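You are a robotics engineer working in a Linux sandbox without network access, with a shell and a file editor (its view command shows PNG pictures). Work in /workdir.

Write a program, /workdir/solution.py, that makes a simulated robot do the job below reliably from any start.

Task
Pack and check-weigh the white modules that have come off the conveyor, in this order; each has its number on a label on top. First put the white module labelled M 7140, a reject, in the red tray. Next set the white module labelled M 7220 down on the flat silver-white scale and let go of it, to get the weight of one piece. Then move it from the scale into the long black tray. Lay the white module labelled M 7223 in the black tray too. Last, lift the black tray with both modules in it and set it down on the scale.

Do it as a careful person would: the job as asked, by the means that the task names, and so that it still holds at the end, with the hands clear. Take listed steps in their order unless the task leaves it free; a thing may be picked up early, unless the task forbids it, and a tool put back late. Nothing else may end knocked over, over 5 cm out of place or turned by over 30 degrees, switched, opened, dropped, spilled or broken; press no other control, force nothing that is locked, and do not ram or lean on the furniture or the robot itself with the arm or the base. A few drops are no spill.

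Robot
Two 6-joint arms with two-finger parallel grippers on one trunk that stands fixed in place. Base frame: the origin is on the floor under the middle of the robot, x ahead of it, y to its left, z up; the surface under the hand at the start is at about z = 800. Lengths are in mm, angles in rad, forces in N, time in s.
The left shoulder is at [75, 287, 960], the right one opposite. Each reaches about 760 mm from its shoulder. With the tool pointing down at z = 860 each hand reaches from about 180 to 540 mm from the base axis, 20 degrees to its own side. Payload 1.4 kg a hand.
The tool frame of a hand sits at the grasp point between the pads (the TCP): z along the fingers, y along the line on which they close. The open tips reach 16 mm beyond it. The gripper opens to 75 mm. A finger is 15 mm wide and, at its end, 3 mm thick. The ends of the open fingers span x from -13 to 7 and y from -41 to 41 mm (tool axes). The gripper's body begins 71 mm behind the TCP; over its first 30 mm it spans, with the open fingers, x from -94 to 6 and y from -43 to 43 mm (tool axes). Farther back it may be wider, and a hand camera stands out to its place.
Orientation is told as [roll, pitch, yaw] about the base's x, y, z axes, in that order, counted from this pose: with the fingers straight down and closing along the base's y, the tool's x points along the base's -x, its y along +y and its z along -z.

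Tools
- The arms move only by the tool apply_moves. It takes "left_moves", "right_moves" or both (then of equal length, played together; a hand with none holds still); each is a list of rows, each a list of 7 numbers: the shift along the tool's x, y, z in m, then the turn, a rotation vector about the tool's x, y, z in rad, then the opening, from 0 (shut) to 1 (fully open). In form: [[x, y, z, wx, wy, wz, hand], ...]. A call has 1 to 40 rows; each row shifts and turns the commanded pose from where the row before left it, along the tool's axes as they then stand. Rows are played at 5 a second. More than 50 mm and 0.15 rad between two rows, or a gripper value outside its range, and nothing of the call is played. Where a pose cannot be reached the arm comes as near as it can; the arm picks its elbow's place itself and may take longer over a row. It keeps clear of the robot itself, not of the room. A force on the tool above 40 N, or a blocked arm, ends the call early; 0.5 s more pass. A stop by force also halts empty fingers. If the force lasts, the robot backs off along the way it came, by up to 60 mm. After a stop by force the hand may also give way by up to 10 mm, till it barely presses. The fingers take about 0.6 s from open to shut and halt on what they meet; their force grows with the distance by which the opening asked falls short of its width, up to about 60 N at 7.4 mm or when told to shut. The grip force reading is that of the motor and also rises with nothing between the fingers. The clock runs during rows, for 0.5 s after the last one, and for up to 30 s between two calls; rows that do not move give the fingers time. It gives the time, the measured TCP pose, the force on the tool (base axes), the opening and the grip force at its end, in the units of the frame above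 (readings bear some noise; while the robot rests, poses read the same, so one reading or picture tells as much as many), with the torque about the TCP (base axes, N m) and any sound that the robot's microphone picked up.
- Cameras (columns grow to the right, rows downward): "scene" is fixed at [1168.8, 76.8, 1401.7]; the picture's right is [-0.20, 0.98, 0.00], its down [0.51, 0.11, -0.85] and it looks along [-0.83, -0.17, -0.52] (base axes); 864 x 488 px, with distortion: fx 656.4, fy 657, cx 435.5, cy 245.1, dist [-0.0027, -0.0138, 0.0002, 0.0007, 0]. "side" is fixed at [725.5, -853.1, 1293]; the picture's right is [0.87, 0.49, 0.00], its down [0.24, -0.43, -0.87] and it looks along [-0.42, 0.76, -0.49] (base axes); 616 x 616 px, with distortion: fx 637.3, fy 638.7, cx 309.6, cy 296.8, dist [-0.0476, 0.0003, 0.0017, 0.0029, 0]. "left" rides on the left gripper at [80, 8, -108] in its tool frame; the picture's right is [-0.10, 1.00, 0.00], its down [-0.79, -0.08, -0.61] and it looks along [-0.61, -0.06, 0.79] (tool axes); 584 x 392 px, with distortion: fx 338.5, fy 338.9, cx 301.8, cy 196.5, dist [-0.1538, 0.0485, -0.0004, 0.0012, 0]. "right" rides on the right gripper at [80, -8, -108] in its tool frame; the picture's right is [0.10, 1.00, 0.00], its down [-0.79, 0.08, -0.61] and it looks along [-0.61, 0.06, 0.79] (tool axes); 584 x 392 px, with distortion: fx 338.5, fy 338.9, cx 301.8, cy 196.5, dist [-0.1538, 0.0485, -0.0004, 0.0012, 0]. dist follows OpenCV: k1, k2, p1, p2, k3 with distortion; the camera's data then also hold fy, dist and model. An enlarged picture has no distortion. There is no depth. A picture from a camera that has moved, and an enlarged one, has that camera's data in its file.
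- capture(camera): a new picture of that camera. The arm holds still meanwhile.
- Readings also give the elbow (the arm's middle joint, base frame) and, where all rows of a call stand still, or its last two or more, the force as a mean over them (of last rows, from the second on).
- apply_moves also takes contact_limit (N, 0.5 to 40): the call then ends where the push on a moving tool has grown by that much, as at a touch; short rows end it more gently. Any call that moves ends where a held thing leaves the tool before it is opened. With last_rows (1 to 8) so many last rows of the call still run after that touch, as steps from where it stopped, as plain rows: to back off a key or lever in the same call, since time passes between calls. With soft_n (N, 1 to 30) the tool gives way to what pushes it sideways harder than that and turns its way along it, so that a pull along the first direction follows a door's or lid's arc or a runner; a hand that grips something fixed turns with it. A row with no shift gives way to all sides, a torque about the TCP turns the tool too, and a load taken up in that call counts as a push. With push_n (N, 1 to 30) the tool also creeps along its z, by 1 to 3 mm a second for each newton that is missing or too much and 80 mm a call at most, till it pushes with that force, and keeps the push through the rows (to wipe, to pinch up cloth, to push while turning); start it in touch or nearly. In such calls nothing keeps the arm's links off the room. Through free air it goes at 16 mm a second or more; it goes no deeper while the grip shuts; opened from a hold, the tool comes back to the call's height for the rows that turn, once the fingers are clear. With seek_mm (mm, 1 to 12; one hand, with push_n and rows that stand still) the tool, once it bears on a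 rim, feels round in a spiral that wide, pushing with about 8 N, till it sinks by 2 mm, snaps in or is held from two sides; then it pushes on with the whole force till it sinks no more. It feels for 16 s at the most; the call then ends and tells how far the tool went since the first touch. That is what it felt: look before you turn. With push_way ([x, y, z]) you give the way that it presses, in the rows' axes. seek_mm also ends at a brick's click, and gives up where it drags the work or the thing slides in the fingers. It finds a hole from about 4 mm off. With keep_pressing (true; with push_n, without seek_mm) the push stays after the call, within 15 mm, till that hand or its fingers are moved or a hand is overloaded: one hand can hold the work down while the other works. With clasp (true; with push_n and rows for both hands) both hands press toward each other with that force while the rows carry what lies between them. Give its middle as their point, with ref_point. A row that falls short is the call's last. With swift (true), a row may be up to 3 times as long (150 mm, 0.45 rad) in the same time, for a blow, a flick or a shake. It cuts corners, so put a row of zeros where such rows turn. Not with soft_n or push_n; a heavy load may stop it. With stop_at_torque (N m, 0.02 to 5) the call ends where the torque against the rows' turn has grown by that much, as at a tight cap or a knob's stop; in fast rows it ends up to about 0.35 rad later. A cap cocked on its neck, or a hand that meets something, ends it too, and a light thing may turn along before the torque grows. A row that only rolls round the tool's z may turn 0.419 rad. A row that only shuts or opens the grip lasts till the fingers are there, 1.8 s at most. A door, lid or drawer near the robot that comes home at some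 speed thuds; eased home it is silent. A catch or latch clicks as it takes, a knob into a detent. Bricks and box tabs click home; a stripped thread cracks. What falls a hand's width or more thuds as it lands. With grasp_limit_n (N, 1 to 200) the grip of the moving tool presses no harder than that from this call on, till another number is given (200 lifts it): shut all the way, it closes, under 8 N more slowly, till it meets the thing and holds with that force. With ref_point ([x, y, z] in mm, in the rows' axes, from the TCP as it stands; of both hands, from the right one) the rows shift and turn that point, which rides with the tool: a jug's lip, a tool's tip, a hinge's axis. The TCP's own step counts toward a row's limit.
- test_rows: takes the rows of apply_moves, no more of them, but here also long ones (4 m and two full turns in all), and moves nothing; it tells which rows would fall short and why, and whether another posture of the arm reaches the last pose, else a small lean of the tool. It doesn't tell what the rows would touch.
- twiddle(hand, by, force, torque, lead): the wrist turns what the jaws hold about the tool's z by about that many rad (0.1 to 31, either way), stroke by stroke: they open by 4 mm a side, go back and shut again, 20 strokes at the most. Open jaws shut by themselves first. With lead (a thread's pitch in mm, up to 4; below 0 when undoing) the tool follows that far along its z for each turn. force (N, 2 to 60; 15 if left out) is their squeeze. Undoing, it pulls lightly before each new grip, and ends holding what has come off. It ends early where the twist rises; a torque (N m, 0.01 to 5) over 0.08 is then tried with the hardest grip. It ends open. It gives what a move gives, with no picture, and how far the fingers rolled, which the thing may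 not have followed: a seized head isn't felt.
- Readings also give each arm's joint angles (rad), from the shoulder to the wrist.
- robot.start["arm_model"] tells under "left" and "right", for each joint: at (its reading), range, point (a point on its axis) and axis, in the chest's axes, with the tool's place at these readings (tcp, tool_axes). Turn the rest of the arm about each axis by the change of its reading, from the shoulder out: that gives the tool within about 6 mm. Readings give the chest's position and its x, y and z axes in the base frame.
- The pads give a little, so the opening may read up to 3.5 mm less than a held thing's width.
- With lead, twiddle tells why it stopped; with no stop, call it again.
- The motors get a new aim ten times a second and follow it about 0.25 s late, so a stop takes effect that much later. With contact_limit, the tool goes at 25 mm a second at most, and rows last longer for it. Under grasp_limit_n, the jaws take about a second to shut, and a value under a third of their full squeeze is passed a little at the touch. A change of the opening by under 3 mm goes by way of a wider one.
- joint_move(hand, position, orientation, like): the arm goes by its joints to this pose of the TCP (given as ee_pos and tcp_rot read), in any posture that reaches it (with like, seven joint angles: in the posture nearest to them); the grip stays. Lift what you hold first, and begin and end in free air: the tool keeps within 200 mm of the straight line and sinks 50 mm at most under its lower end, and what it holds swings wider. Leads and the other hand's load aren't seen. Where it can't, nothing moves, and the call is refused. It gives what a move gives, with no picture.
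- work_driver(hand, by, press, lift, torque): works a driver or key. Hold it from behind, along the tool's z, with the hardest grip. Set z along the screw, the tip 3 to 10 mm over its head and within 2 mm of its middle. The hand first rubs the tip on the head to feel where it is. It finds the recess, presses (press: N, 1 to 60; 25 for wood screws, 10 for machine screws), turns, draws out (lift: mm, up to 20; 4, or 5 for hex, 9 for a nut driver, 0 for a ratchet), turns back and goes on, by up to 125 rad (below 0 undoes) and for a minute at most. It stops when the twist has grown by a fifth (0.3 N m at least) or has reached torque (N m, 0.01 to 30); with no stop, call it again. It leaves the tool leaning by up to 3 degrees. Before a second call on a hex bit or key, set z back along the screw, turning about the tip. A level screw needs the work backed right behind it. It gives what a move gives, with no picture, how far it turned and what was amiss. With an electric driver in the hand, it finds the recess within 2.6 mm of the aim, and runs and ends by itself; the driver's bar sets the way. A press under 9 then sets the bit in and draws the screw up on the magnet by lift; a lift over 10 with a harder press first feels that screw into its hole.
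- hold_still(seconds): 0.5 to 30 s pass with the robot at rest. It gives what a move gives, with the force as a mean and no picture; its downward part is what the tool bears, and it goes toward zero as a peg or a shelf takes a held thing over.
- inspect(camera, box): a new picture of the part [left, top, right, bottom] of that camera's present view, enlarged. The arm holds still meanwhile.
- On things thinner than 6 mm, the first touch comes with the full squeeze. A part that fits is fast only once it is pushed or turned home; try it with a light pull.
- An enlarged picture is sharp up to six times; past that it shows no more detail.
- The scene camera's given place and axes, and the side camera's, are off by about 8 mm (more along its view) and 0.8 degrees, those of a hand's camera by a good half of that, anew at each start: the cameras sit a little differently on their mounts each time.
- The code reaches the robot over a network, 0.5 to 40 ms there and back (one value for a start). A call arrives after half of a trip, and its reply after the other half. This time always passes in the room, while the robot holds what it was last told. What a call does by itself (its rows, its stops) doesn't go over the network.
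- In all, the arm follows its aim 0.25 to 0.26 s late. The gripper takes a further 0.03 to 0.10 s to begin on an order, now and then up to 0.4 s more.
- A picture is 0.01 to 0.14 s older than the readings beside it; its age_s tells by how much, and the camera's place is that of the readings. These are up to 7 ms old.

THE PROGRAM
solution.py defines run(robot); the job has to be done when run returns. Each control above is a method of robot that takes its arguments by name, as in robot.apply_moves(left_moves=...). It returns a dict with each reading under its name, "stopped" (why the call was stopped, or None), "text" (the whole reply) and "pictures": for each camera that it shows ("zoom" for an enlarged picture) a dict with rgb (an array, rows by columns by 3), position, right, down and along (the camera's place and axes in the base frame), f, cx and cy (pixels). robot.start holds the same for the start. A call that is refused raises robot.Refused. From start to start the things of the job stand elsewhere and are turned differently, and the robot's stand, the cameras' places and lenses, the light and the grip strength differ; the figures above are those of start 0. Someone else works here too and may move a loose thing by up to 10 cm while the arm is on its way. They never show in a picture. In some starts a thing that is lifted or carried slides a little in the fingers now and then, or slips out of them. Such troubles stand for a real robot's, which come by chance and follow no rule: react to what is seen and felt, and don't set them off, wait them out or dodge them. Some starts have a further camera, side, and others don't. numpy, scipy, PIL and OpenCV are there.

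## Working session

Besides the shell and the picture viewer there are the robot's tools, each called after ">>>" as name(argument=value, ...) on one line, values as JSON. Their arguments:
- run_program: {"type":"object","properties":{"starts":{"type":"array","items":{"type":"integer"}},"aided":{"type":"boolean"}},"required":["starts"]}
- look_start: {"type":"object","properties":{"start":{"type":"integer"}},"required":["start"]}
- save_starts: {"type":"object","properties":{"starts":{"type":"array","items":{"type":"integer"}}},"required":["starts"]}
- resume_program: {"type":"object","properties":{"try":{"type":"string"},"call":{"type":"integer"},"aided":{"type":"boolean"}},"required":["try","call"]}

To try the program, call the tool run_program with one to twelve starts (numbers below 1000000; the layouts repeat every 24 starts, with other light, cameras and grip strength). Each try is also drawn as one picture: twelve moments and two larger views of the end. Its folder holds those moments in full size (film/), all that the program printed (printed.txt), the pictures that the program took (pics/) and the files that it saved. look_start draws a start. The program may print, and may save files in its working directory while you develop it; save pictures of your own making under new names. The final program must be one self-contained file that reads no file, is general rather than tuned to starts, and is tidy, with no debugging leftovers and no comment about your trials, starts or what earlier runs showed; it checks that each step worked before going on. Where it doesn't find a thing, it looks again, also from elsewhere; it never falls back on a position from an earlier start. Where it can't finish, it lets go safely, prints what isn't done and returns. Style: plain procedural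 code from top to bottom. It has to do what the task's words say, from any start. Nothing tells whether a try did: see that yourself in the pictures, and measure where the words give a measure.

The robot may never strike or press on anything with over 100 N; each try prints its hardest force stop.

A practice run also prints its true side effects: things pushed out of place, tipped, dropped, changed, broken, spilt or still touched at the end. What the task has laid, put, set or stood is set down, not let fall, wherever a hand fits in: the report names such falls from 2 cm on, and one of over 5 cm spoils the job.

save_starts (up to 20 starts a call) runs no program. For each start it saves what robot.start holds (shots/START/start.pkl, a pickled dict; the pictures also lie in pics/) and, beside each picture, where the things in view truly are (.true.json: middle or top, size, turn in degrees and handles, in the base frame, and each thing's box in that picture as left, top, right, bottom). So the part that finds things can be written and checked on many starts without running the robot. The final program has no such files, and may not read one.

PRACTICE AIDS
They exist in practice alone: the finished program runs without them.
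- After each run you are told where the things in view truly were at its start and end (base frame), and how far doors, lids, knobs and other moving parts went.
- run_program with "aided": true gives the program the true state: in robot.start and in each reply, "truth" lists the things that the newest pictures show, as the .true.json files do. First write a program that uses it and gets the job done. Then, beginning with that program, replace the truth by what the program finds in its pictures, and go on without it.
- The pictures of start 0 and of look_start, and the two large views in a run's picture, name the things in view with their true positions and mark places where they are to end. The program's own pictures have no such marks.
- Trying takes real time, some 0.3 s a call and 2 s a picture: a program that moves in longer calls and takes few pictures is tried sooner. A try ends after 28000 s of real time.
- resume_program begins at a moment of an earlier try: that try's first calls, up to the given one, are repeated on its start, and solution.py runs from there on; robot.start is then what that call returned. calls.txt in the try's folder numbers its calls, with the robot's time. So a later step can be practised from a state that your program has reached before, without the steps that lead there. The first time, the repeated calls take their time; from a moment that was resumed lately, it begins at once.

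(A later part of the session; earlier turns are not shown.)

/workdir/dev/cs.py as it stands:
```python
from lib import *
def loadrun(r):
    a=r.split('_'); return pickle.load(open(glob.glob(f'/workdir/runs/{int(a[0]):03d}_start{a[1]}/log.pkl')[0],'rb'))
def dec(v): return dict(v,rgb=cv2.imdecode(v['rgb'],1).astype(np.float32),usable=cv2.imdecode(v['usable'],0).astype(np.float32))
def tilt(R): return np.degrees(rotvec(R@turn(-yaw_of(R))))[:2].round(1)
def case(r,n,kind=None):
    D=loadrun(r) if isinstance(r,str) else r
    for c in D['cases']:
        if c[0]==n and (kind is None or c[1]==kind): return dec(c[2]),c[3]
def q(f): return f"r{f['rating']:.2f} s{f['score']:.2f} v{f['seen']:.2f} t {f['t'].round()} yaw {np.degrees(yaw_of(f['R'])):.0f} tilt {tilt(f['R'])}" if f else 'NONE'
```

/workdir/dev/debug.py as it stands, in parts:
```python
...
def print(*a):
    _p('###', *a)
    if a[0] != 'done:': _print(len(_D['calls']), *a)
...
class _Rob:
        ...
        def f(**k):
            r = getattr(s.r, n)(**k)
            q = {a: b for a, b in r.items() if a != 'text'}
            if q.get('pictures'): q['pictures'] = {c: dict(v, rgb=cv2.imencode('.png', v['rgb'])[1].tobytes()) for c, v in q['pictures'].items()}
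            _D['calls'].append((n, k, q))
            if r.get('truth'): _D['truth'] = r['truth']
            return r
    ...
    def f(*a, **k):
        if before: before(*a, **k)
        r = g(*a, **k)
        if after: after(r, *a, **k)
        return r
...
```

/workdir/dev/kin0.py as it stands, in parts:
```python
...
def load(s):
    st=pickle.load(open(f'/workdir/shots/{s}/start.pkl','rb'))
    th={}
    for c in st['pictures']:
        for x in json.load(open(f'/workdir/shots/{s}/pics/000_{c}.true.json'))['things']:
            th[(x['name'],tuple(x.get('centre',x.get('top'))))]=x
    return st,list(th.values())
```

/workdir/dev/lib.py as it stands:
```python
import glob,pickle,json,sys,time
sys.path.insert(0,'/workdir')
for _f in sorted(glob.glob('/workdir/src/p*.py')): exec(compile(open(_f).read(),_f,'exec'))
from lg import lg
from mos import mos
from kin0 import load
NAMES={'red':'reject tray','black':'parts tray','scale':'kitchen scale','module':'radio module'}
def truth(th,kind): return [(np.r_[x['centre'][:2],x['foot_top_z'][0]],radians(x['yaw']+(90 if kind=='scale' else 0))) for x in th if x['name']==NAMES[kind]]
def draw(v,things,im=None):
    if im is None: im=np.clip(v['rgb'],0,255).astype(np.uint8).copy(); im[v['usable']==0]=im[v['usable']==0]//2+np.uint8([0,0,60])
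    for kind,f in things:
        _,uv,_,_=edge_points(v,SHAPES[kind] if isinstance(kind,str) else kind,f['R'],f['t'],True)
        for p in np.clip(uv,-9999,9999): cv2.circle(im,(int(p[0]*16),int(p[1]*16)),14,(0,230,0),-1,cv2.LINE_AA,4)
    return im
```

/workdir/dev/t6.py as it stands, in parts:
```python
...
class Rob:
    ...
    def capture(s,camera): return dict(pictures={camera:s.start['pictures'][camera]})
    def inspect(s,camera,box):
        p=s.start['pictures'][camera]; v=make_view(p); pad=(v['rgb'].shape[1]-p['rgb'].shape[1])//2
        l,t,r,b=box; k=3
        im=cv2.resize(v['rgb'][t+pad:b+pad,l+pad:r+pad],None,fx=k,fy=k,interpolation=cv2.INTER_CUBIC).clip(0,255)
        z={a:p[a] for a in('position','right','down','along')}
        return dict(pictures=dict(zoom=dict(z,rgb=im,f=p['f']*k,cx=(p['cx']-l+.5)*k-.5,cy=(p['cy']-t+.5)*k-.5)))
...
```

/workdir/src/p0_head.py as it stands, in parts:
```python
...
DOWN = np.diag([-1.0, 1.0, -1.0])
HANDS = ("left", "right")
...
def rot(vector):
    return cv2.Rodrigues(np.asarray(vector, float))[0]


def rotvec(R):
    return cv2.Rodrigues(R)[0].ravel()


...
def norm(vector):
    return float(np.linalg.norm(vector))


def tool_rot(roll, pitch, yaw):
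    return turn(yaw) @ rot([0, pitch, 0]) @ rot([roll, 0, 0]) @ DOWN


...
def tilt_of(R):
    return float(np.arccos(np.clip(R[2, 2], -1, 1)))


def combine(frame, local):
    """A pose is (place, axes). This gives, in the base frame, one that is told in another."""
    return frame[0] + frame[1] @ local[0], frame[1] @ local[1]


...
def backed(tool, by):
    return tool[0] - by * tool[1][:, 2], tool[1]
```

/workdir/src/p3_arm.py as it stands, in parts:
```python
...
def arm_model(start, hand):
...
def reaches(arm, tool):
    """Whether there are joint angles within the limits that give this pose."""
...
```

View /workdir/runs/013_start22/film.png

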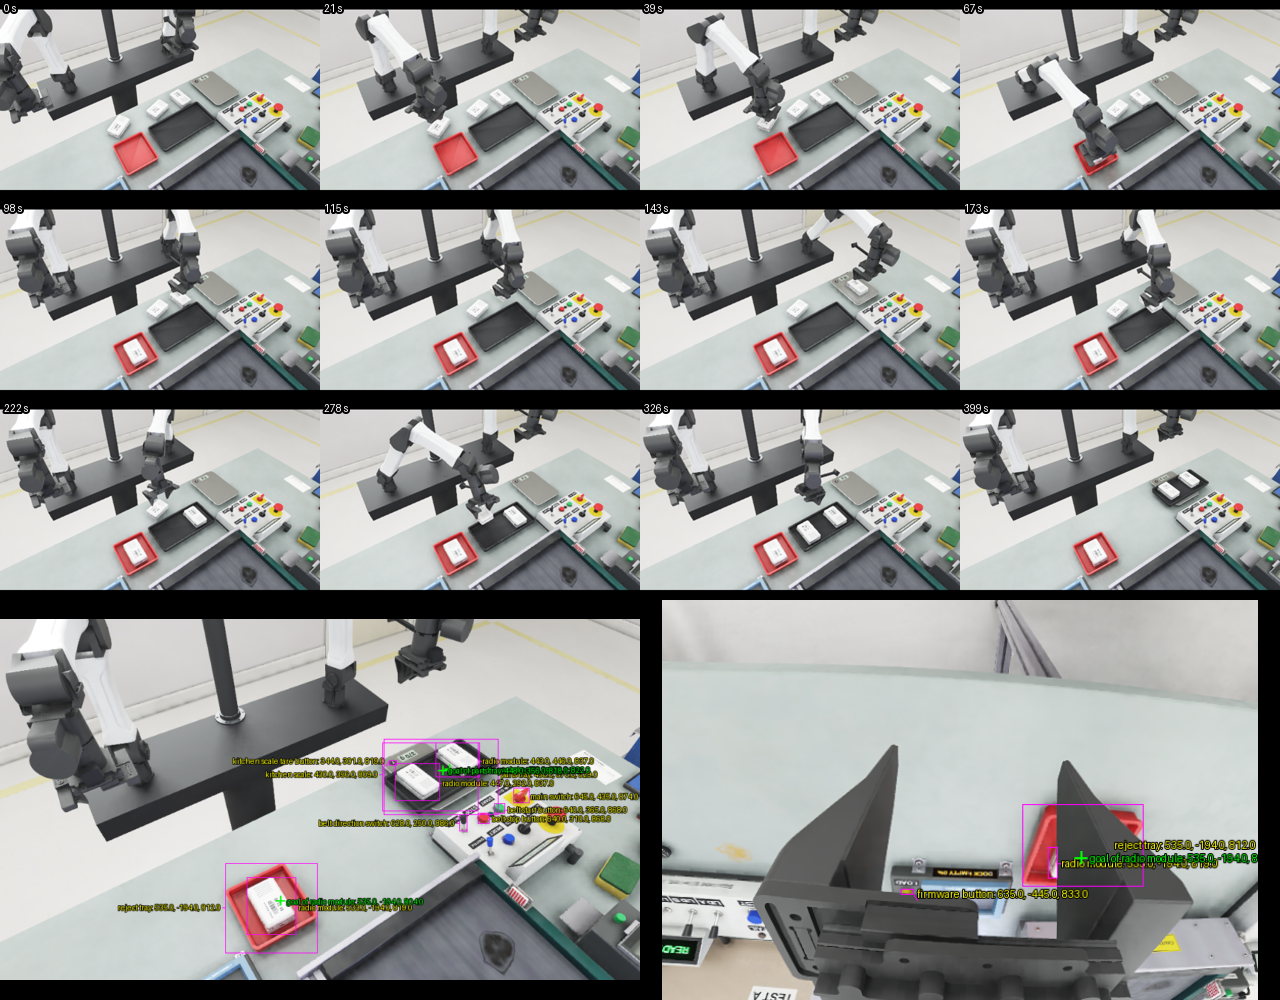

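```bash
cd /workdir/dev; cat > d11.py <<'E'
from cs import *
D=loadrun('13_22'); st=D['start']
print(st['arm_model']['left']['at'], st['left_joint angles']); print(np.array(st['arm_model']['left']['point']).round(),np.array(st['arm_model']['left']['axis']).round(2))
arm=arm_model(st,'left'); print(arm['limits'].round(2))
def fk(q):
    frame=(np.zeros(3),np.eye(3)); P=[]
    for point, way, angle in zip(arm["points"], arm["ways"], q - arm["at"]):
        P.append(frame[0]+frame[1]@point); S=rot(way*angle); frame=combine(frame,(point-S@point,S))
    return combine(frame,arm['tool']),P
for i in (130,131,132):
    r=D['calls'][i][2]; q=np.delete(r['left_joint angles'],2); (p,R),P=fk(q); print(r['left_ee_pos'],p.round(),round(tilt_of(R@DOWN),3),'wrist dist',norm(P[3]-P[1]).__round__(1))
for e in (0,.1,.2,.3,.4,.5,.6,.8):
    q=np.array([.33,1.1,e,1.3,1.57,.35]); P=fk(q)[1]; print(e,round(norm(P[3]-P[1]),1))
r=D['calls'][130][2]; T=(np.array(r['left_ee_pos']),tool_rot(*r['left_tcp_rot']))
print([reaches(arm,backed(T,b)) for b in (0,40,60,70,80,90,100,110)])
E
python3 d11.py
python3 - <<'E'
import sys; sys.path.insert(0,'/workdir/dev')
from cs import *
import glob
# smallest elbow and greatest wrist angle in each run
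for d in sorted(glob.glob('/workdir/runs/01[23]*/log.pkl')):
    D=pickle.load(open(d,'rb')); Q=[(r[h+'_joint angles'],i+1,h,r[h+'_contact_force']) for i,(n,k,r) in enumerate(D['calls']) for h in HANDS if h+'_joint angles' in r]
    m=min(Q,key=lambda x:x[0][3]); f=max(Q,key=lambda x:norm(x[3])); print(d.split('/')[-2],m,'| F',round(norm(f[3])),f[1],f[0][3])
E
```

```text
[0.45728, 0.13823, 0.0, 1.48248, 1.51285, 1.5612, 0.45413] [0.457, 0.138, 0.0, 1.482, 1.513, 1.562, 0.454]
[[ 60. 300. -41.]
 [ 78. 291.   0.]
 [ 78. 291.   0.]
 [111. 275. 262.]
 [333. 166. 309.]
 [369. 148. 236.]
 [334. 165. 200.]] [[ 0.    0.   -1.  ]
 [ 0.44  0.9   0.  ]
 [ 0.    0.    0.  ]
 [ 0.44  0.9   0.  ]
 [ 0.44  0.9   0.  ]
 [ 0.9  -0.44  0.01]
 [-0.    0.01  1.  ]]
[[-2.48  2.92]
 [-1.44  1.96]
 [ 0.13  2.5 ]
 [-1.44  1.44]
 [ 0.13  3.01]
 [-1.96  1.96]]
[534.5, 126.7, 833.5] [535. 127. 834.] 0.174 wrist dist 498.2
[568.0, 112.9, 933.8] [568. 113. 934.] 0.383 wrist dist 515.7
[558.1, 117.6, 895.3] [558. 118. 896.] 0.285 wrist dist 514.1
0 512.5
0.1 515.0
0.2 516.1
0.3 516.0
0.4 514.6
0.5 511.9
0.6 507.9
0.8 496.2
[True, True, True, True, True, True, False, False]
012_start10 ([0.382, 1.201, 0.0, 0.394, 1.312, 1.751, 1.072], 187, 'left', [-10.0, 5.3, -3.5]) | F 14 151 0.768
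012_start13 ([0.421, 1.248, 0.0, 0.295, 1.145, 1.836, 0.501], 255, 'right', [-3.9, -0.6, 0.7]) | F 15 223 0.878
012_start14 ([0.417, 1.168, 0.0, 0.429, 1.306, 1.337, -1.141], 202, 'left', [0.4, 0.2, -4.3]) | F 16 116 0.763
012_start16 ([-0.192, 1.129, 0.0, 0.401, 1.421, 1.496, -0.429], 33, 'right', [1.2, -1.0, 1.8]) | F 15 40 0.761
012_start19 ([0.857, 1.073, 0.0, 0.62, 0.962, 1.377, -0.709], 192, 'right', [-6.9, -7.7, -5.5]) | F 15 194 0.635
012_start21 ([0.333, 1.023, 0.0, 0.496, 1.356, 1.438, -1.185], 184, 'left', [-10.5, 3.5, -1.4]) | F 16 79 0.637
012_start23 ([0.63, 1.332, 0.0, 0.262, 1.309, 1.258, -1.04], 189, 'left', [2.8, -1.4, -6.3]) | F 16 182 0.557
012_start4 ([0.339, 1.04, 0.0, 0.452, 1.372, 1.707, 0.354], 196, 'left', [-5.3, 2.1, -2.2]) | F 16 216 0.822
013_start0 ([0.726, 1.136, 0.0, 0.445, 1.194, 1.501, -0.693], 185, 'left', [-7.6, 7.4, -6.4]) | F 14 174 0.777
013_start12 ([0.517, 0.946, 0.0, 0.632, 1.319, 1.733, 0.469], 184, 'left', [-8.8, 6.6, -3.1]) | F 16 29 0.949
013_start15 ([0.777, 1.25, 0.0, 0.276, 1.264, 1.354, -0.934], 217, 'left', [-1.2, 1.7, -3.6]) | F 13 171 0.956
013_start17 ([0.562, 1.121, 0.0, 0.307, 1.436, 1.686, 0.229], 184, 'left', [0.1, 0.1, 0.5]) | F 14 122 0.941
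013_start18 ([0.222, 1.045, 0.0, 0.674, 1.131, 1.646, 0.265], 110, 'left', [2.3, -0.5, 2.0]) | F 13 32 0.881
013_start20 ([0.457, 1.229, 0.0, 0.323, 1.295, 1.719, 0.428], 174, 'right', [-5.3, -1.8, 0.8]) | F 16 29 0.667
013_start22 ([0.33, 1.101, 0.0, 0.332, 1.326, 1.588, 0.356], 132, 'left', [-7.7, 1.6, -3.8]) | F 14 122 0.644
013_start3 ([0.583, 1.283, 0.0, 0.311, 0.948, 1.92, 0.38], 241, 'left', [-5.6, 2.6, 1.7]) | F 16 158 0.71
```

```bash
cd /workdir; cat > solution.py <<'E'
def run(robot):
    print(robot.test_rows(left_moves=[[0,0,-0.01,0,0,0,1]]*12)["text"][:600])
    for k in range(11):
        r=robot.apply_moves(left_moves=[[0,0,-0.005,0,0,0,1]]*2)
        print(k,r["t"],r["left_ee_pos"],r["left_tcp_rot"],r["left_joint angles"],r["left_contact_force"],r["left_moment"],(r["stopped"] or "")[:60], [l for l in r["text"].splitlines() if "short" in l or "reach" in l])
    r=robot.hold_still(seconds=1.2); print(r["left_ee_pos"],r["left_joint angles"],r["stopped"])
    robot.capture(camera="scene")
E
```

```text
(no output)
```

>>> resume_program(try="013_start22", call=131)

```text
start 22: the program ran to its end; ended at 203 s after 14 calls; force stops 0; side effects: none; picture: runs/014_start22/film.png
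truly, at the start (base frame, mm): radio module middle [377.0, -190.0, 815.0], turned 121.0 degrees; red reject tray top [535.0, -194.0, 804.0], turned 177.0 degrees; radio module middle [393.0, 149.0, 815.0], turned 6.0 degrees; kitchen scale pan top [448.0, 356.0, 818.0], turned -90.0 degrees; black parts tray top [530.0, 56.0, 804.0], turned -90.0 degrees; radio module middle [390.0, 11.0, 815.0], turned 107.0 degrees; parts tray middle [530.0, 56.0, 811.0], turned -90.0 degrees; kitchen scale tare button middle [344.0, 301.0, 819.0], slid to -0.0 (shut 0.0, open 2.0); kitchen scale middle [430.0, 356.0, 809.0], turned -90.0 degrees; belt direction switch middle [628.0, 250.0, 886.0], turned to -25.0 degrees (shut -25.0, open 25.0); firmware button middle [635.0, -445.0, 833.0], slid to -0.0 (shut 0.0, open 4.0); belt stop button middle [640.0, 310.0, 868.0], slid to -0.0 (shut 0.0, open 4.0); reject tray middle [535.0, -194.0, 812.0], turned 177.0 degrees; belt start button middle [640.0, 365.0, 868.0], slid to -0.0 (shut 0.0, open 4.0); shuttle switch middle [703.0, 250.0, 886.0], turned to -25.0 degrees (shut -25.0, open 25.0)
truly, at the end (base frame, mm): radio module middle [533.0, -194.0, 819.0], turned 178.0 degrees; red reject tray top [535.0, -194.0, 804.0], turned 177.0 degrees; radio module middle [529.0, 132.0, 819.0], turned 0.0 degrees; kitchen scale pan top [448.0, 356.0, 818.0], turned -90.0 degrees; black parts tray top [530.0, 56.0, 804.0], turned -90.0 degrees; radio module middle [390.0, 11.0, 815.0], turned 107.0 degrees; parts tray middle [530.0, 56.0, 811.0], turned -90.0 degrees; belt direction switch middle [628.0, 250.0, 886.0], turned to -25.0 degrees (shut -25.0, open 25.0); shuttle switch middle [703.0, 250.0, 886.0], turned to -25.0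 degrees (shut -25.0, open 25.0); belt stop button middle [640.0, 310.0, 868.0], slid to -0.0 (shut 0.0, open 4.0); reset button middle [712.0, 310.0, 868.0], slid to -0.0 (shut 0.0, open 4.0); belt start button middle [640.0, 365.0, 868.0], slid to -0.0 (shut 0.0, open 4.0); kitchen scale middle [430.0, 356.0, 809.0], turned -90.0 degrees; kitchen scale tare button middle [344.0, 301.0, 819.0], slid to -0.0 (shut 0.0, open 2.0); belt speed dial middle [712.0, 365.0, 872.0], turned to 90.0 degrees (shut 0.0, open 180.0); main switch middle [645.0, 435.0, 874.0], turned to 90.0 degrees (shut 0.0, open 90.0)
truly, parts that move: kitchen scale tare button slides from 0 (shut) to 2 (open) mm: -0 at the start, -0 to -0 on the way, -0 at the end; belt direction switch turns from -25 (shut) to 25 (open) degrees: -25 at the start, -25 to -25 on the way, -25 at the end; firmware button slides from 0 (shut) to 4 (open) mm: -0 at the start, -0 to -0 on the way, -0 at the end; belt stop button slides from 0 (shut) to 4 (open) mm: -0 at the start, -0 to -0 on the way, -0 at the end; belt start button slides from 0 (shut) to 4 (open) mm: -0 at the start, -0 to -0 on the way, -0 at the end; shuttle switch turns from -25 (shut) to 25 (open) degrees: -25 at the start, -25 to -25 on the way, -25 at the end; main switch turns from 0 (shut) to 90 (open) degrees: 90 at the start, 90 to 90 on the way, 90 at the end; reset button slides from 0 (shut) to 4 (open) mm: -0 at the start, -0 to -0 on the way, -0 at the end
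left hand would fall short: row 12 (row 12: joint 4 at its end (1 is at the shoulder); short by 11.0 mm and 0.0 rad; no clear posture reaches the last pose from here; it does with the tool turned by [-0.262, 0.0, -0.035] rad about the base axes)
0 192.0 [531.4, 127.2, 836.9] [-0.038, -0.157, 0.033] [0.326, 1.072, 0.0, 0.761, 1.148, 1.59, 0.356] [8.0, -3.0, -1.2] [-0.01, 0.06, 0.03]  []
1 192.9 [528.0, 128.7, 839.4] [-0.035, -0.145, 0.033] [0.326, 1.068, 0.0, 0.757, 1.168, 1.588, 0.356] [0.4, -0.4, -2.2] [0.01, -0.02, 0.05]  []
2 193.8 [527.2, 128.9, 850.5] [-0.037, -0.148, 0.033] [0.326, 1.058, 0.0, 0.735, 1.197, 1.588, 0.356] [-1.4, 0.3, -1.7] [0.02, -0.03, 0.02]  []
3 194.8 [526.7, 128.9, 860.0] [-0.037, -0.15, 0.033] [0.326, 1.051, 0.0, 0.71, 1.229, 1.588, 0.356] [6.4, -2.5, -1.3] [0.02, -0.05, 0.0]  []
4 195.7 [525.6, 129.6, 872.9] [-0.038, -0.154, 0.035] [0.326, 1.037, 0.0, 0.684, 1.262, 1.588, 0.356] [-2.3, 1.1, -0.7] [-0.01, -0.02, 0.03]  []
5 196.6 [523.4, 130.2, 882.3] [-0.039, -0.154, 0.033] [0.326, 1.03, 0.0, 0.66, 1.295, 1.588, 0.356] [-1.4, -0.4, -1.7] [0.02, -0.06, 0.01]  []
6 197.5 [521.9, 130.6, 893.1] [-0.039, -0.155, 0.033] [0.326, 1.023, 0.0, 0.628, 1.33, 1.588, 0.356] [-2.2, 2.1, -2.2] [0.0, -0.08, 0.0]  []
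7 198.4 [520.4, 130.6, 908.1] [-0.042, -0.166, 0.033] [0.326, 1.014, 0.0, 0.588, 1.372, 1.588, 0.356] [-6.5, 1.9, -2.9] [-0.02, -0.06, -0.02]  []
8 199.3 [530.7, 127.6, 923.3] [-0.063, -0.216, 0.038] [0.326, 1.021, 0.0, 0.515, 1.382, 1.588, 0.356] [-10.8, 3.2, -3.5] [-0.1, -0.37, 0.04]  []
9 200.3 [550.4, 121.4, 931.4] [-0.094, -0.298, 0.047] [0.326, 1.045, 0.0, 0.44, 1.344, 1.588, 0.356] [-7.9, 1.8, -4.7] [-0.28, -1.01, 0.0]  []
10 201.2 [558.1, 116.9, 934.9] [-0.108, -0.332, 0.047] [0.33, 1.054, 0.0, 0.415, 1.325, 1.59, 0.354] [-11.3, 4.4, -9.8] [-0.49, -1.31, 0.05]  []
[558.7, 117.7, 935.3] [0.328, 1.058, 0.0, 0.407, 1.328, 1.588, 0.356] None
```

```bash
cd /workdir; ls runs/014_start22/pics runs/014_start22/film; python3 - <<'E'
import glob
from PIL import Image
a=Image.open(sorted(glob.glob('runs/014_start22/film/*.png'))[-1]).convert('RGB'); b=Image.open(sorted(glob.glob('runs/014_start22/pics/*scene.png'))[-1]).convert('RGB'); print(a.size,b.size)
im=Image.new('RGB',(a.width+b.width,max(a.height,b.height))); im.paste(a,(0,0)); im.paste(b,(a.width,0)); im.save('pics/a.png')
E
```

```text
runs/014_start22/film:
00_0s.png
01_21s.png
02_33s.png
03_54s.png
04_67s.png
05_90s.png
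06_103s.png
07_122s.png
08_136s.png
09_163s.png
10_183s.png
11_203s.png

runs/014_start22/pics:
172_scene.json
172_scene.png
(640, 400) (864, 488)
```

View /workdir/pics/a.png

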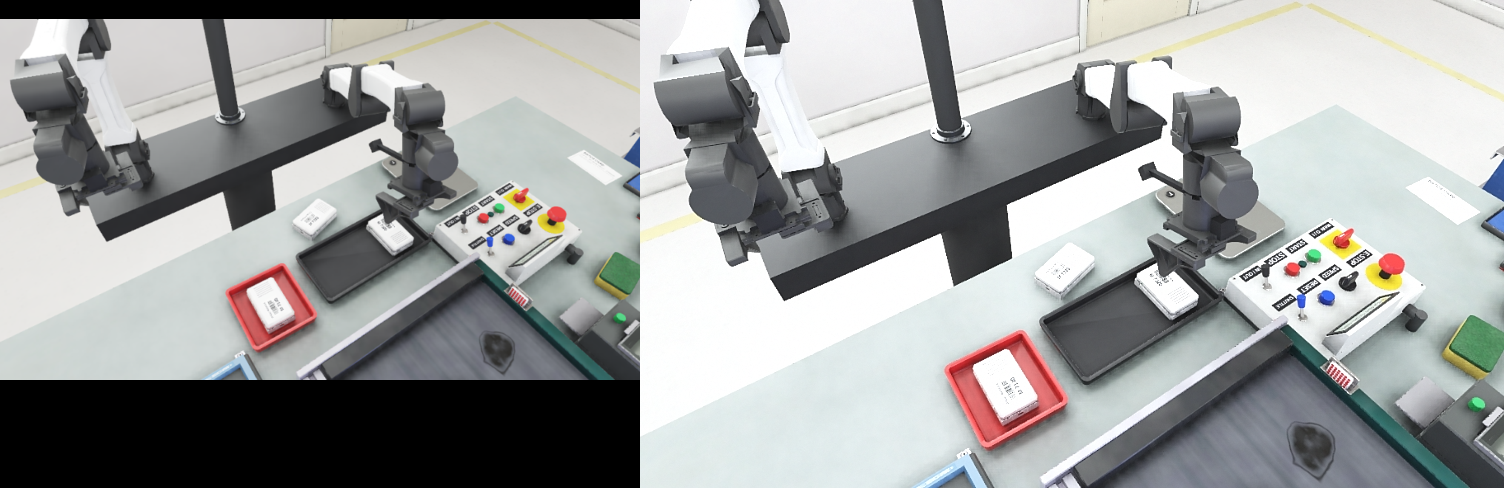

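```bash
cd /workdir/dev; cat >> d11.py <<'E'
from scipy.optimize import least_squares
def ik(T,q0):
    def res(q):
        (p,R),_=fk(q); return np.r_[p-T[0],200*rotvec(R@T[1].T)]
    s=least_squares(res,q0); return s.x.round(3),round(norm(s.fun),1)
T0=(np.array([528.0, 128.7, 839.4]),tool_rot(-0.035, -0.145, 0.033))
q=np.array([.326,1.068,.757,1.168,1.588,.356])
for k in range(1,11):
    T=backed(T0,10*(k-1)); q,e=ik(T,q); print(k,T[0].round(),q,e)
for d in ('013_start17:184','012_start23:189','013_start15:217','012_start13:255','013_start3:241','013_start20:174','012_start10:187'):
    r,n=d.split(':'); D=pickle.load(open(f'/workdir/runs/{r}/log.pkl','rb')); n=int(n)
    for i in (n-2,n-1,n):
        nm,k,rr=D['calls'][i]
        h='right' if 'right_moves' in k else 'left'
        if nm=='apply_moves': print(r,i+1,h,rr[h+'_ee_pos'],rr[h+'_tcp_rot'],np.delete(rr[h+'_joint angles'],2),rr[h+'_moment'],(np.array(k[h+'_moves'])[:,:3].sum(0)*1000).round())
E
python3 d11.py | tail -32
```

```text
0.4 514.6
0.5 511.9
0.6 507.9
0.8 496.2
[True, True, True, True, True, True, False, False]
1 [528. 129. 839.] [0.327 1.067 0.761 1.166 1.589 0.356] 0.0
2 [527. 129. 849.] [0.327 1.055 0.744 1.195 1.589 0.356] 0.0
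3 [525. 129. 859.] [0.327 1.046 0.723 1.225 1.589 0.357] 0.0
4 [524. 130. 869.] [0.328 1.038 0.698 1.258 1.589 0.357] 0.0
5 [522. 130. 879.] [0.328 1.033 0.667 1.293 1.589 0.357] 0.0
6 [521. 130. 889.] [0.328 1.031 0.631 1.331 1.589 0.358] 0.0
7 [519. 131. 899.] [0.329 1.034 0.587 1.373 1.589 0.358] 0.0
8 [518. 131. 909.] [0.329 1.042 0.532 1.42  1.589 0.358] 0.0
9 [516. 131. 919.] [0.33  1.059 0.457 1.477 1.589 0.359] 0.0
10 [515. 131. 928.] [0.33  1.109 0.317 1.568 1.589 0.359] 0.0
013_start17 184 left [501.5, 32.7, 926.2] [0.049, -0.295, -0.325] [0.562 1.121 0.307 1.436 1.686 0.229] [0.04, 0.02, 0.01] [-0. -0. 11.]
013_start17 185 left [502.9, 28.6, 910.2] [0.14, -0.162, -1.832] [ 0.595  0.995  0.623  1.339  1.466 -1.216] [0.03, 0.02, 0.04] [-2. -1. 10.]
012_start23 188 left [520.1, -52.9, 828.9] [0.178, -0.433, -1.775] [ 0.63   1.169  0.634  0.983  1.264 -1.049] [0.03, 0.18, -0.08] [0. 0. 0.]
012_start23 189 left [503.2, -41.4, 835.1] [0.059, -0.388, -1.719] [ 0.63   1.332  0.262  1.309  1.258 -1.04 ] [0.1, 0.33, -0.01] [-22.   8. -46.]
012_start23 190 left [515.7, -49.7, 882.4] [0.175, -0.433, -1.766] [ 0.63   1.194  0.37   1.222  1.265 -1.042] [-0.01, 0.18, 0.0] [-26.  23. -36.]
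013_start15 216 left [468.4, -101.7, 874.9] [0.171, -0.379, -1.776] [ 0.775  1.251  0.278  1.258  1.353 -0.932] [0.0, 0.17, 0.07] [1. 4. 8.]
012_start13 255 right [603.1, -83.0, 878.5] [0.005, -0.522, -0.145] [0.421 1.248 0.295 1.145 1.836 0.501] [0.0, -0.11, -0.05] [-52.  16.  96.]
012_start13 256 right [600.9, -87.0, 864.3] [-0.012, -0.495, -0.131] [0.414 1.25  0.339 1.124 1.831 0.49 ] [-0.06, 0.02, -0.06] [ 0. -2.  6.]
013_start3 240 left [600.8, -9.4, 894.4] [0.043, -0.717, -0.105] [0.586 1.208 0.387 0.906 1.922 0.38 ] [0.0, -0.05, 0.1] [-76.  -3. 132.]
013_start3 241 left [599.7, -6.5, 872.3] [0.066, -0.682, -0.117] [0.583 1.283 0.311 0.948 1.92  0.38 ] [-0.07, -0.07, 0.03] [13.  2. 15.]
013_start3 242 left [600.9, -5.1, 823.6] [0.082, -0.66, -0.126] [0.581 1.286 0.487 0.792 1.92  0.379] [-0.04, -0.05, 0.04] [22. -2. 30.]
013_start20 173 right [551.4, -62.2, 878.5] [-0.014, -0.351, 0.005] [0.468 1.203 0.349 1.281 1.738 0.44 ] [-0.01, -0.01, -0.05] [ 0. -2.  4.]
013_start20 174 right [551.2, -65.8, 870.3] [-0.009, -0.326, 0.009] [0.457 1.229 0.323 1.295 1.719 0.428] [0.04, -0.11, -0.04] [ 0. -2.  5.]
013_start20 175 right [551.2, -65.9, 871.0] [-0.009, -0.328, 0.009] [0.457 1.229 0.323 1.295 1.719 0.428] [0.0, -0.04, -0.04] [-3.  1. -3.]
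012_start10 186 left [561.7, 92.0, 850.6] [-0.089, -0.276, 0.716] [0.386 1.169 0.517 1.248 1.773 1.066] [0.18, 0.1, -0.06] [-15.  -8. -49.]
012_start10 187 left [565.8, 87.2, 867.0] [-0.126, -0.267, 0.726] [0.382 1.201 0.394 1.312 1.751 1.072] [0.14, 0.12, 0.03] [-10. -16. -19.]
012_start10 188 left [566.2, 86.9, 862.5] [-0.133, -0.269, 0.731] [0.384 1.161 0.494 1.248 1.749 1.075] [0.14, 0.07, 0.01] [-6. -8. -4.]
```

```bash
cd /workdir/dev; cat > d12.py <<'E'
from cs import *
A=[]
for d in sorted(glob.glob('/workdir/runs/*/log.pkl')):
    D=pickle.load(open(d,'rb'))
    for i,(n,k,r) in enumerate(D['calls']):
        for h in HANDS:
            if h+'_moves' in k and h+'_moment' in r: A.append((d.split('/')[-2],i+1,h,np.delete(r[h+'_joint angles'],2),norm(r[h+'_moment']),r[h+'_ee_pos'],r[h+'_grip_width']))
for a in A:
    if a[4]>.7: print('M',*a)
for h in HANDS:
    for lo in np.arange(-.8,.8,.2):
        B=[a for a in A if a[2]==h and lo<a[3][5]<lo+.2 and a[3][2]<1.0]
        if B: m=max(B,key=lambda a:a[3][3]); print(h,round(lo,1),len(B),m[0],m[1],m[3],round(m[4],2))
E
python3 d12.py
```

```text
Traceback (most recent call last):
  File "/workdir/dev/d12.py", line 5, in <module>
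    for i,(n,k,r) in enumerate(D['calls']):
                               ~^^^^^^^^^
KeyError: 'calls'
```

```bash
cd /workdir/dev; sed -i "s#runs/\*/log.pkl#runs/0[01][89023]_*/log.pkl#; s/D\['calls'\]/D.get('calls',[])/" d12.py; python3 d12.py
```

```text
M 008_start2 15 left [0.421 0.311 1.279 1.419 1.567 0.417] 0.7749193506423749 [361.5, 145.2, 1023.1] 75.1
M 008_start2 16 left [0.426 0.311 1.278 1.421 1.569 0.421] 0.711125867902441 [360.8, 143.4, 1023.3] 75.1
M 008_start2 17 left [0.428 0.312 1.297 1.422 1.571 0.421] 0.7649182962905253 [357.0, 144.7, 1018.7] 75.1
M 008_start2 18 left [0.428 0.311 1.299 1.422 1.569 0.424] 0.7189575787207476 [356.7, 144.5, 1018.6] 75.1
M 008_start2 19 left [0.428 0.311 1.302 1.422 1.569 0.424] 0.7692853826766761 [355.8, 144.7, 1017.4] 75.1
M 008_start2 111 left [0.447 0.354 1.278 1.417 1.583 0.449] 0.798060148109151 [361.8, 136.7, 1009.6] 75.0
M 008_start2 112 left [0.445 0.353 1.276 1.417 1.581 0.449] 0.800812087820857 [361.9, 137.2, 1010.0] 75.0
M 008_start2 113 left [0.442 0.346 1.281 1.419 1.581 0.447] 0.7697402159170326 [360.8, 138.5, 1011.7] 75.0
M 008_start2 114 left [0.44  0.339 1.292 1.419 1.576 0.447] 0.7915175298121957 [358.5, 139.6, 1011.1] 75.0
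M 008_start2 115 left [0.44  0.339 1.292 1.419 1.576 0.447] 0.815965685553014 [358.5, 139.6, 1011.3] 75.0
M 008_start2 120 left [0.44  0.339 1.292 1.419 1.576 0.447] 0.758287544405155 [358.4, 139.7, 1011.2] 75.0
M 008_start2 137 left [0.604 1.028 0.487 1.147 1.822 0.663] 1.6253922603482522 [536.3, -10.5, 938.9] 75.0
M 008_start2 138 left [0.604 1.044 0.553 1.183 1.817 0.661] 2.397269279826528 [518.7, 0.4, 907.6] 75.0
M 008_start2 139 left [0.606 1.019 0.559 1.199 1.82  0.661] 2.392739016274027 [515.7, 2.3, 918.1] 75.0
M 008_start2 140 left [0.606 1.004 0.553 1.23  1.82  0.661] 1.964993638666548 [511.2, 6.3, 926.9] 75.0
M 008_start2 142 left [0.403 0.461 1.169 1.403 1.738 0.45 ] 0.9038805230781334 [405.9, 162.2, 997.8] 75.0
M 008_start2 158 left [-0.237  0.251  1.384  1.428  1.573 -0.232] 0.7122499561249547 [359.1, 382.9, 1016.9] 75.0
M 008_start2 160 left [-0.237  0.251  1.391  1.429  1.573 -0.232] 0.7176350047203661 [357.5, 382.5, 1015.1] 75.0
M 008_start2 161 left [-0.237  0.251  1.398  1.429  1.574 -0.232] 0.7744029958619737 [356.0, 382.5, 1013.7] 75.0
M 009_start2 196 left [-0.127  0.265  2.058  0.571  1.049 -1.663] 0.7517313349861106 [434.6, 302.5, 859.5] 3.5
M 009_start2 197 left [-0.126  0.267  2.063  0.56   1.051 -1.662] 0.7506663706334525 [434.8, 302.6, 858.4] 3.5
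M 009_start2 198 left [-0.126  0.267  2.07   0.548  1.051 -1.658] 0.854692927313664 [434.9, 302.2, 856.7] 3.5
M 009_start2 199 left [-0.126  0.267  2.077  0.536  1.052 -1.656] 0.9442986815621421 [435.3, 302.5, 855.3] 3.5
M 009_start2 200 left [-0.126  0.271  2.08   0.527  1.052 -1.656] 0.9099999999999999 [435.6, 302.8, 853.6] 3.5
M 009_start2 201 left [-0.126  0.269  2.079  0.531  1.054 -1.656] 0.7744029958619737 [435.6, 302.7, 854.5] 3.5
M 009_start2 211 left [0.176 0.796 0.82  1.293 1.634 0.232] 0.7697402159170327 [522.8, 218.3, 949.4] 29.2
M 009_start2 212 left [0.182 0.801 0.808 1.297 1.653 0.239] 1.2787884891568269 [524.1, 217.8, 950.1] 29.2
M 009_start2 213 left [0.185 0.806 0.815 1.302 1.655 0.239] 1.5282997088267731 [521.2, 217.1, 946.3] 29.2
M 009_start2 214 left [0.183 0.799 0.845 1.311 1.653 0.239] 1.4468586662144993 [513.8, 218.8, 941.3] 29.2
M 009_start2 215 left [0.185 0.798 0.845 1.311 1.653 0.239] 1.56182585456894 [513.5, 218.6, 941.8] 29.2
M 009_start2 217 left [0.009 0.25  1.386 1.428 1.655 0.037] 0.7106335201775947 [368.5, 309.5, 1017.4] 29.2
M 012_start10 185 left [0.386 1.124 0.733 1.007 1.761 1.073] 0.9080748867797193 [573.6, 84.8, 820.9] 4.5
M 013_start22 132 left [0.33  1.101 0.332 1.326 1.588 0.356] 1.4297901943991644 [568.0, 112.9, 933.8] 75.0
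left -0.8 42 008_start3 197 [ 0.611  1.129  0.29   1.506  1.51  -0.716] 0.1
left -0.6 31 009_start7 177 [-0.424  0.747  0.941  1.347  1.548 -0.422] 0.07
left -0.4 98 009_start11 186 [-0.246  0.792  0.878  1.415  1.529 -0.237] 0.09
left -0.2 70 008_start3 89 [-0.005  1.051  0.426  1.532  1.564 -0.094] 0.07
left -0.0 91 009_start10 215 [0.501 0.778 0.66  1.539 1.531 0.188] 0.04
left 0.2 169 009_start10 217 [0.501 0.777 0.674 1.529 1.531 0.211] 0.08
left 0.4 154 013_start3 77 [0.393 0.867 0.719 1.463 1.665 0.567] 0.04
left 0.6 46 009_start4 172 [0.604 1.08  0.396 1.379 1.859 0.78 ] 0.06
right -0.8 10 012_start19 192 [ 0.857  1.073  0.62   0.962  1.377 -0.709] 0.25
right -0.6 17 012_start16 32 [-0.192  1.131  0.403  1.422  1.496 -0.429] 0.08
right -0.4 17 008_start1 37 [-0.103  1.105  0.384  1.546  1.531 -0.365] 0.07
right -0.2 79 008_start6 42 [-0.215  0.929  0.778  1.407  1.559 -0.129] 0.05
right -0.0 52 009_start9 57 [-0.049  0.881  0.867  1.185  1.564  0.031] 0.05
right 0.2 148 009_start10 17 [0.262 0.988 0.634 1.504 1.508 0.258] 0.21
right 0.4 180 013_start20 174 [0.457 1.229 0.323 1.295 1.719 0.428] 0.12
right 0.6 33 009_start8 41 [-0.185  0.899  0.787  1.321  1.649  0.71 ] 0.07
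```

```bash
cd /workdir; cat > solution.py <<'E'
import numpy as np
def run(robot):
    def mv(tag,row,n):
        r=robot.apply_moves(left_moves=[list(np.array(row,float)/n)+[1]]*n+[[0]*6+[1]]*2)
        print(tag,r["left_ee_pos"],r["left_tcp_rot"][1],np.delete(r["left_joint angles"],2),r["left_contact_force"],r["left_moment"],(r["stopped"] or "")[:30])
    mv("up",[0,0,-.098,0,0,0],12)
    robot.capture(camera="left"); robot.inspect(camera="scene",box=[400,30,660,290])
    if "side" in robot.start["pictures"]: robot.capture(camera="side")
    mv("roll+",[0,0,0,0,0,.5],5)
    mv("roll-",[0,0,0,0,0,-1.0],10)
    mv("roll0",[0,0,0,0,0,.5],5)
    mv("left",[.03,.12,0,0,0,0],8)
    mv("right",[-.03,-.12,0,0,0,0],8)
    mv("back",[.03,0,-.01,0,0,0],4)
    mv("back",[.03,0,-.01,0,0,0],4)
    mv("back",[.03,0,-.01,0,0,0],4)
    mv("up",[0,0,-.03,0,0,0],4)
    mv("up",[0,0,-.03,0,0,0],4)
    mv("up",[0,0,-.03,0,0,0],4)
E
python3 - <<'E'
import pickle
for r in ('008_start2','013_start22'):
    D=pickle.load(open(f'/workdir/runs/{r}/log.pkl','rb')); s=D['start']; print(s['left_joint angles'],s['left_moment'])
    for n,k,q in D['calls'][:3]: print(n,q.get('left_joint angles'),q.get('left_moment'),q.get('left_ee_pos'))
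E
```

```text
[0.567, 0.321, 0.0, 1.438, 1.386, 1.574, 0.564] [0.02, -0.03, -0.01]
apply_moves [-0.314, -0.044, 0.0, 1.73, 1.466, 1.58, -0.311] [0.04, -0.01, 0.05] [259.2, 380.3, 1015.6]
apply_moves [-0.314, -0.045, 0.0, 1.73, 1.466, 1.58, -0.311] [0.07, -0.01, 0.04] [259.2, 380.3, 1015.7]
capture None None None
[0.457, 0.138, 0.0, 1.482, 1.513, 1.562, 0.454] [-0.01, 0.02, 0.0]
apply_moves [-0.311, -0.052, 0.0, 1.714, 1.48, 1.576, -0.311] [0.03, 0.03, 0.05] [259.1, 379.0, 1020.9]
apply_moves [-0.312, -0.052, 0.0, 1.714, 1.48, 1.576, -0.311] [0.05, 0.04, 0.05] [259.0, 379.0, 1020.9]
capture None None None
```

>>> resume_program(try="013_start22", call=131)

```text
start 22: the program ran to its end; ended at 216 s after 14 calls; force stops 1, the hardest at 40 N; side effects: none; picture: runs/015_start22/film.png
truly, at the start (base frame, mm): radio module middle [377.0, -190.0, 815.0], turned 121.0 degrees; red reject tray top [535.0, -194.0, 804.0], turned 177.0 degrees; radio module middle [393.0, 149.0, 815.0], turned 6.0 degrees; kitchen scale pan top [448.0, 356.0, 818.0], turned -90.0 degrees; black parts tray top [530.0, 56.0, 804.0], turned -90.0 degrees; radio module middle [390.0, 11.0, 815.0], turned 107.0 degrees; parts tray middle [530.0, 56.0, 811.0], turned -90.0 degrees; kitchen scale tare button middle [344.0, 301.0, 819.0], slid to -0.0 (shut 0.0, open 2.0); kitchen scale middle [430.0, 356.0, 809.0], turned -90.0 degrees; belt direction switch middle [628.0, 250.0, 886.0], turned to -25.0 degrees (shut -25.0, open 25.0); firmware button middle [635.0, -445.0, 833.0], slid to -0.0 (shut 0.0, open 4.0); belt stop button middle [640.0, 310.0, 868.0], slid to -0.0 (shut 0.0, open 4.0); reject tray middle [535.0, -194.0, 812.0], turned 177.0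 degrees; belt start button middle [640.0, 365.0, 868.0], slid to -0.0 (shut 0.0, open 4.0); shuttle switch middle [703.0, 250.0, 886.0], turned to -25.0 degrees (shut -25.0, open 25.0)
truly, at the end (base frame, mm): radio module middle [533.0, -194.0, 819.0], turned 178.0 degrees; red reject tray top [535.0, -194.0, 804.0], turned 177.0 degrees; radio module middle [529.0, 132.0, 819.0], turned 0.0 degrees; kitchen scale pan top [448.0, 356.0, 818.0], turned -90.0 degrees; black parts tray top [530.0, 56.0, 804.0], turned -90.0 degrees; radio module middle [390.0, 11.0, 815.0], turned 107.0 degrees; parts tray middle [530.0, 56.0, 811.0], turned -90.0 degrees; belt direction switch middle [628.0, 250.0, 886.0], turned to -25.0 degrees (shut -25.0, open 25.0); kitchen scale tare button middle [344.0, 301.0, 819.0], slid to -0.0 (shut 0.0, open 2.0); kitchen scale middle [430.0, 356.0, 809.0], turned -90.0 degrees; belt stop button middle [640.0, 310.0, 868.0], slid to -0.0 (shut 0.0, open 4.0); shuttle switch middle [703.0, 250.0, 886.0], turned to -25.0 degrees (shut -25.0, open 25.0); belt start button middle [640.0, 365.0, 868.0], slid to -0.0 (shut 0.0, open 4.0); reset button middle [712.0, 310.0, 868.0], slid to -0.0 (shut 0.0, open 4.0); reject tray middle [535.0, -194.0, 812.0], turned 177.0 degrees; belt speed dial middle [712.0, 365.0, 872.0], turned to 90.0 degrees (shut 0.0, open 180.0)
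truly, parts that move: kitchen scale tare button slides from 0 (shut) to 2 (open) mm: -0 at the start, -0 to -0 on the way, -0 at the end; belt direction switch turns from -25 (shut) to 25 (open) degrees: -25 at the start, -25 to -25 on the way, -25 at the end; firmware button slides from 0 (shut) to 4 (open) mm: -0 at the start, -0 to -0 on the way, -0 at the end; belt stop button slides from 0 (shut) to 4 (open) mm: -0 at the start, -0 to -0 on the way, -0 at the end; belt start button slides from 0 (shut) to 4 (open) mm: -0 at the start, -0 to -0 on the way, -0 at the end; shuttle switch turns from -25 (shut) to 25 (open) degrees: -25 at the start, -25 to -25 on the way, -25 at the end; reset button slides from 0 (shut) to 4 (open) mm: -0 at the start, -0 to -0 on the way, -0 at the end; belt speed dial turns from 0 (shut) to 180 (open) degrees: 90 at the start, 90 to 90 on the way, 90 at the end
up [561.7, 116.6, 938.0] -0.347 [0.328 1.059 0.394 1.323 1.588 0.356] [-10.5, 3.4, -6.5] [-0.43, -1.32, -0.01] 
roll+ [562.8, 117.4, 907.6] -0.328 [0.344 1.115 0.403 1.295 1.592 0.143] [7.7, -2.6, -0.1] [-0.03, -0.07, 0.01] stopped in row 4 (left hand): 
roll- [554.1, 118.9, 908.4] -0.143 [0.278 0.878 0.867 1.1   1.573 1.068] [8.7, -2.6, 1.3] [0.03, 0.06, -0.03] 
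roll0 [556.4, 120.9, 919.0] -0.267 [0.3   0.969 0.649 1.201 1.574 0.607] [-8.1, 3.0, -2.4] [-0.01, -0.02, 0.01] 
left [493.4, 224.1, 881.3] -0.244 [0.115 0.578 1.47  0.805 1.525 0.426] [5.1, -1.0, 0.4] [0.05, 0.0, 0.02] 
right [554.4, 121.0, 915.5] -0.258 [0.3   0.969 0.661 1.199 1.569 0.597] [-9.4, 3.5, -3.1] [-0.04, -0.08, -0.06] 
back [522.1, 112.9, 908.2] -0.236 [0.335 0.813 0.967 1.073 1.581 0.632] [7.1, -1.9, 0.9] [0.0, 0.07, -0.05] 
back [493.6, 104.1, 912.5] -0.241 [0.375 0.686 1.171 0.995 1.592 0.668] [6.7, -1.2, 0.2] [0.0, 0.11, -0.09] 
back [462.6, 96.2, 914.9] -0.241 [0.417 0.571 1.346 0.934 1.606 0.71 ] [5.5, -1.6, 0.0] [-0.02, 0.04, -0.05] 
up [454.8, 98.8, 941.0] -0.243 [0.419 0.529 1.309 1.014 1.606 0.71 ] [2.3, -0.1, -1.8] [-0.04, -0.01, -0.06] 
up [445.9, 100.3, 968.7] -0.241 [0.426 0.494 1.251 1.107 1.607 0.716] [-0.4, 0.7, -2.1] [-0.04, 0.03, -0.03] 
up [437.8, 103.3, 997.1] -0.241 [0.428 0.469 1.173 1.21  1.607 0.717] [0.9, 1.2, -1.5] [-0.04, -0.01, -0.09]
```

```bash
cd /workdir/dev; cat t5.py; time python3 t5.py
```

```text
from lib import *
for s in range(24):
    st,th=load(s)
    job=SimpleNamespace(arms={h:arm_model(st,h) for h in HANDS},things={},packed={},level={h:np.eye(3) for h in HANDS})
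    ms=sorted(truth(th,'module'),key=lambda a:a[0][1])
    for n,m in zip((REJECT,SECOND,SAMPLE),ms): job.things[n]=(m[0],turn(m[1]))
    for k in('red','black','scale'):
        t=truth(th,k); job.things[k]=(t[0][0],turn(t[0][1])) if t else (np.array([600,-250 if s==3 else -150,800.]),turn(0))
    o=f"{s:2d} {job.things['black'][0][:2].round()} {np.degrees(wrap(yaw_of(job.things['black'][1])-pi/2,pi)):3.0f}"; t0=time.time()
    for lab,d in((REJECT,'red'),(SAMPLE,'scale'),(SAMPLE,'black'),(SECOND,'black')):
        p=plan_move(job,job.things[lab],job.things[d],berths(job,lab,d))
        if p:
            o+=f" | {p[0][0]} {np.degrees(tilt_of(p[1][1]@DOWN)):2.0f} {abs(p[1][0][0]):2.0f}"+(f' at {p[2][0][0]:3.0f}' if d=='black' else ''); job.things[lab]=combine(job.things[d],p[2])
            if d=='black': job.packed[lab]=p[2]
        else: o+=' | NONE'
    p=plan_carry(job,job.things['black'],35); o+=f" | {p and (p[0][0], round(np.degrees(np.arcsin(abs(p[1][1][0,2])))))}"
    print(o,f'{time.time()-t0:.1f}s')
 0 [566. -34.]  10 | r  0  0 | l  0  0 | l 25 16 at  75 | r 25  0 at -75 | ('l', 20) 0.3s
 1 [586. -67.]   1 | r 15  0 | l  5  0 | l 35 16 at  75 | r 25  0 at -75 | ('l', 35) 0.5s
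 2 [603. -31.]   1 | r 15  0 | l  5  0 | l 35 16 at  75 | r 30  0 at -75 | ('l', 30) 0.5s
 3 [630.   5.]   0 | r 25  0 | l 10  0 | l 35 16 at -75 | r 40  0 at  75 | ('l', 35) 0.7s
 4 [630. 143.]   0 | r 25 16 | l 15  0 | l 25 16 at -75 | l 40  0 at  75 | ('l', 10) 0.6s
 5 [643. -25.]  21 | r 10  0 | l 10  0 | l 45 30 at -75 | r 40 30 at  75 | None 1.4s
 6 [580. -85.]   0 | r  5  0 | l  5  0 | l 40  0 at -75 | r 25  0 at  75 | ('l', 35) 0.6s
 7 [563. 100.]   9 | r 10  0 | l  0  0 | l 15  0 at  75 | r 35 16 at -75 | ('l', 10) 0.4s
 8 [619.  22.] -23 | r 10  0 | l  5  0 | l 40  0 at -75 | l 35 30 at  75 | None 0.8s
 9 [608. -31.]   0 | r 15  0 | l  5  0 | l 35 16 at -75 | r 30 16 at  75 | ('l', 35) 0.5s
10 [616.  31.] -50 | r  0  0 | l  0  0 | l 30 16 at -75 | l 45 30 at  75 | ('l', 25) 1.6s
11 [548.  30.]   0 | r  5  0 | l  0  0 | l 20  0 at -75 | r 25  0 at  75 | ('l', 10) 0.2s
12 [580.  62.]   0 | r 15  0 | l  5  0 | l 25  0 at -75 | r 35 16 at  75 | ('l', 10) 0.4s
13 [634. -90.]  -9 | r  0  0 | l  5  0 | l 45 30 at  75 | r 30 16 at -75 | None 1.1s
14 [630.  79.]   0 | r  5  0 | l 15  0 | l 30 16 at -75 | r 45 30 at  75 | ('l', 20) 1.3s
15 [ 533. -107.]  -9 | r  5  0 | l  0  0 | l 30 16 at -75 | r 10  0 at  75 | ('l', 25) 0.3s
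16 [596. -73.] -15 | r 15  0 | l  5  0 | l 35 30 at -75 | r 25  0 at  75 | None 0.7s
17 [577.   7.] -11 | r  0  0 | l  0  0 | l 25 16 at  75 | r 25 16 at -75 | ('l', 10) 0.3s
18 [580. 105.]   0 | r 20  0 | l  5  0 | l 20  0 at -75 | l 30 16 at  75 | ('l', 10) 0.4s
19 [ 577. -133.]   0 | r 15  0 | l 10  0 | l 45 16 at -75 | r 20  0 at  75 | ('r', 30) 1.0s
20 [580. -64.]   0 | r 15  0 | l  5  0 | l 35 16 at -75 | r 25  0 at  75 | ('l', 30) 0.5s
21 [651. 140.]   3 | r 25  0 | l 15  0 | l 30 16 at  75 | l 40 30 at -75 | None 0.9s
22 [530.  56.]   0 | r 10  0 | l  0  0 | l 15  0 at -75 | r 25  0 at  75 | ('l', 10) 0.3s
23 [589. -60.] -12 | r 15  0 | l  5  0 | l 35 16 at -75 | r 25  0 at  75 | ('l', 35) 0.6s
real	0m16.043s
user	0m15.949s
sys	0m0.065s
```

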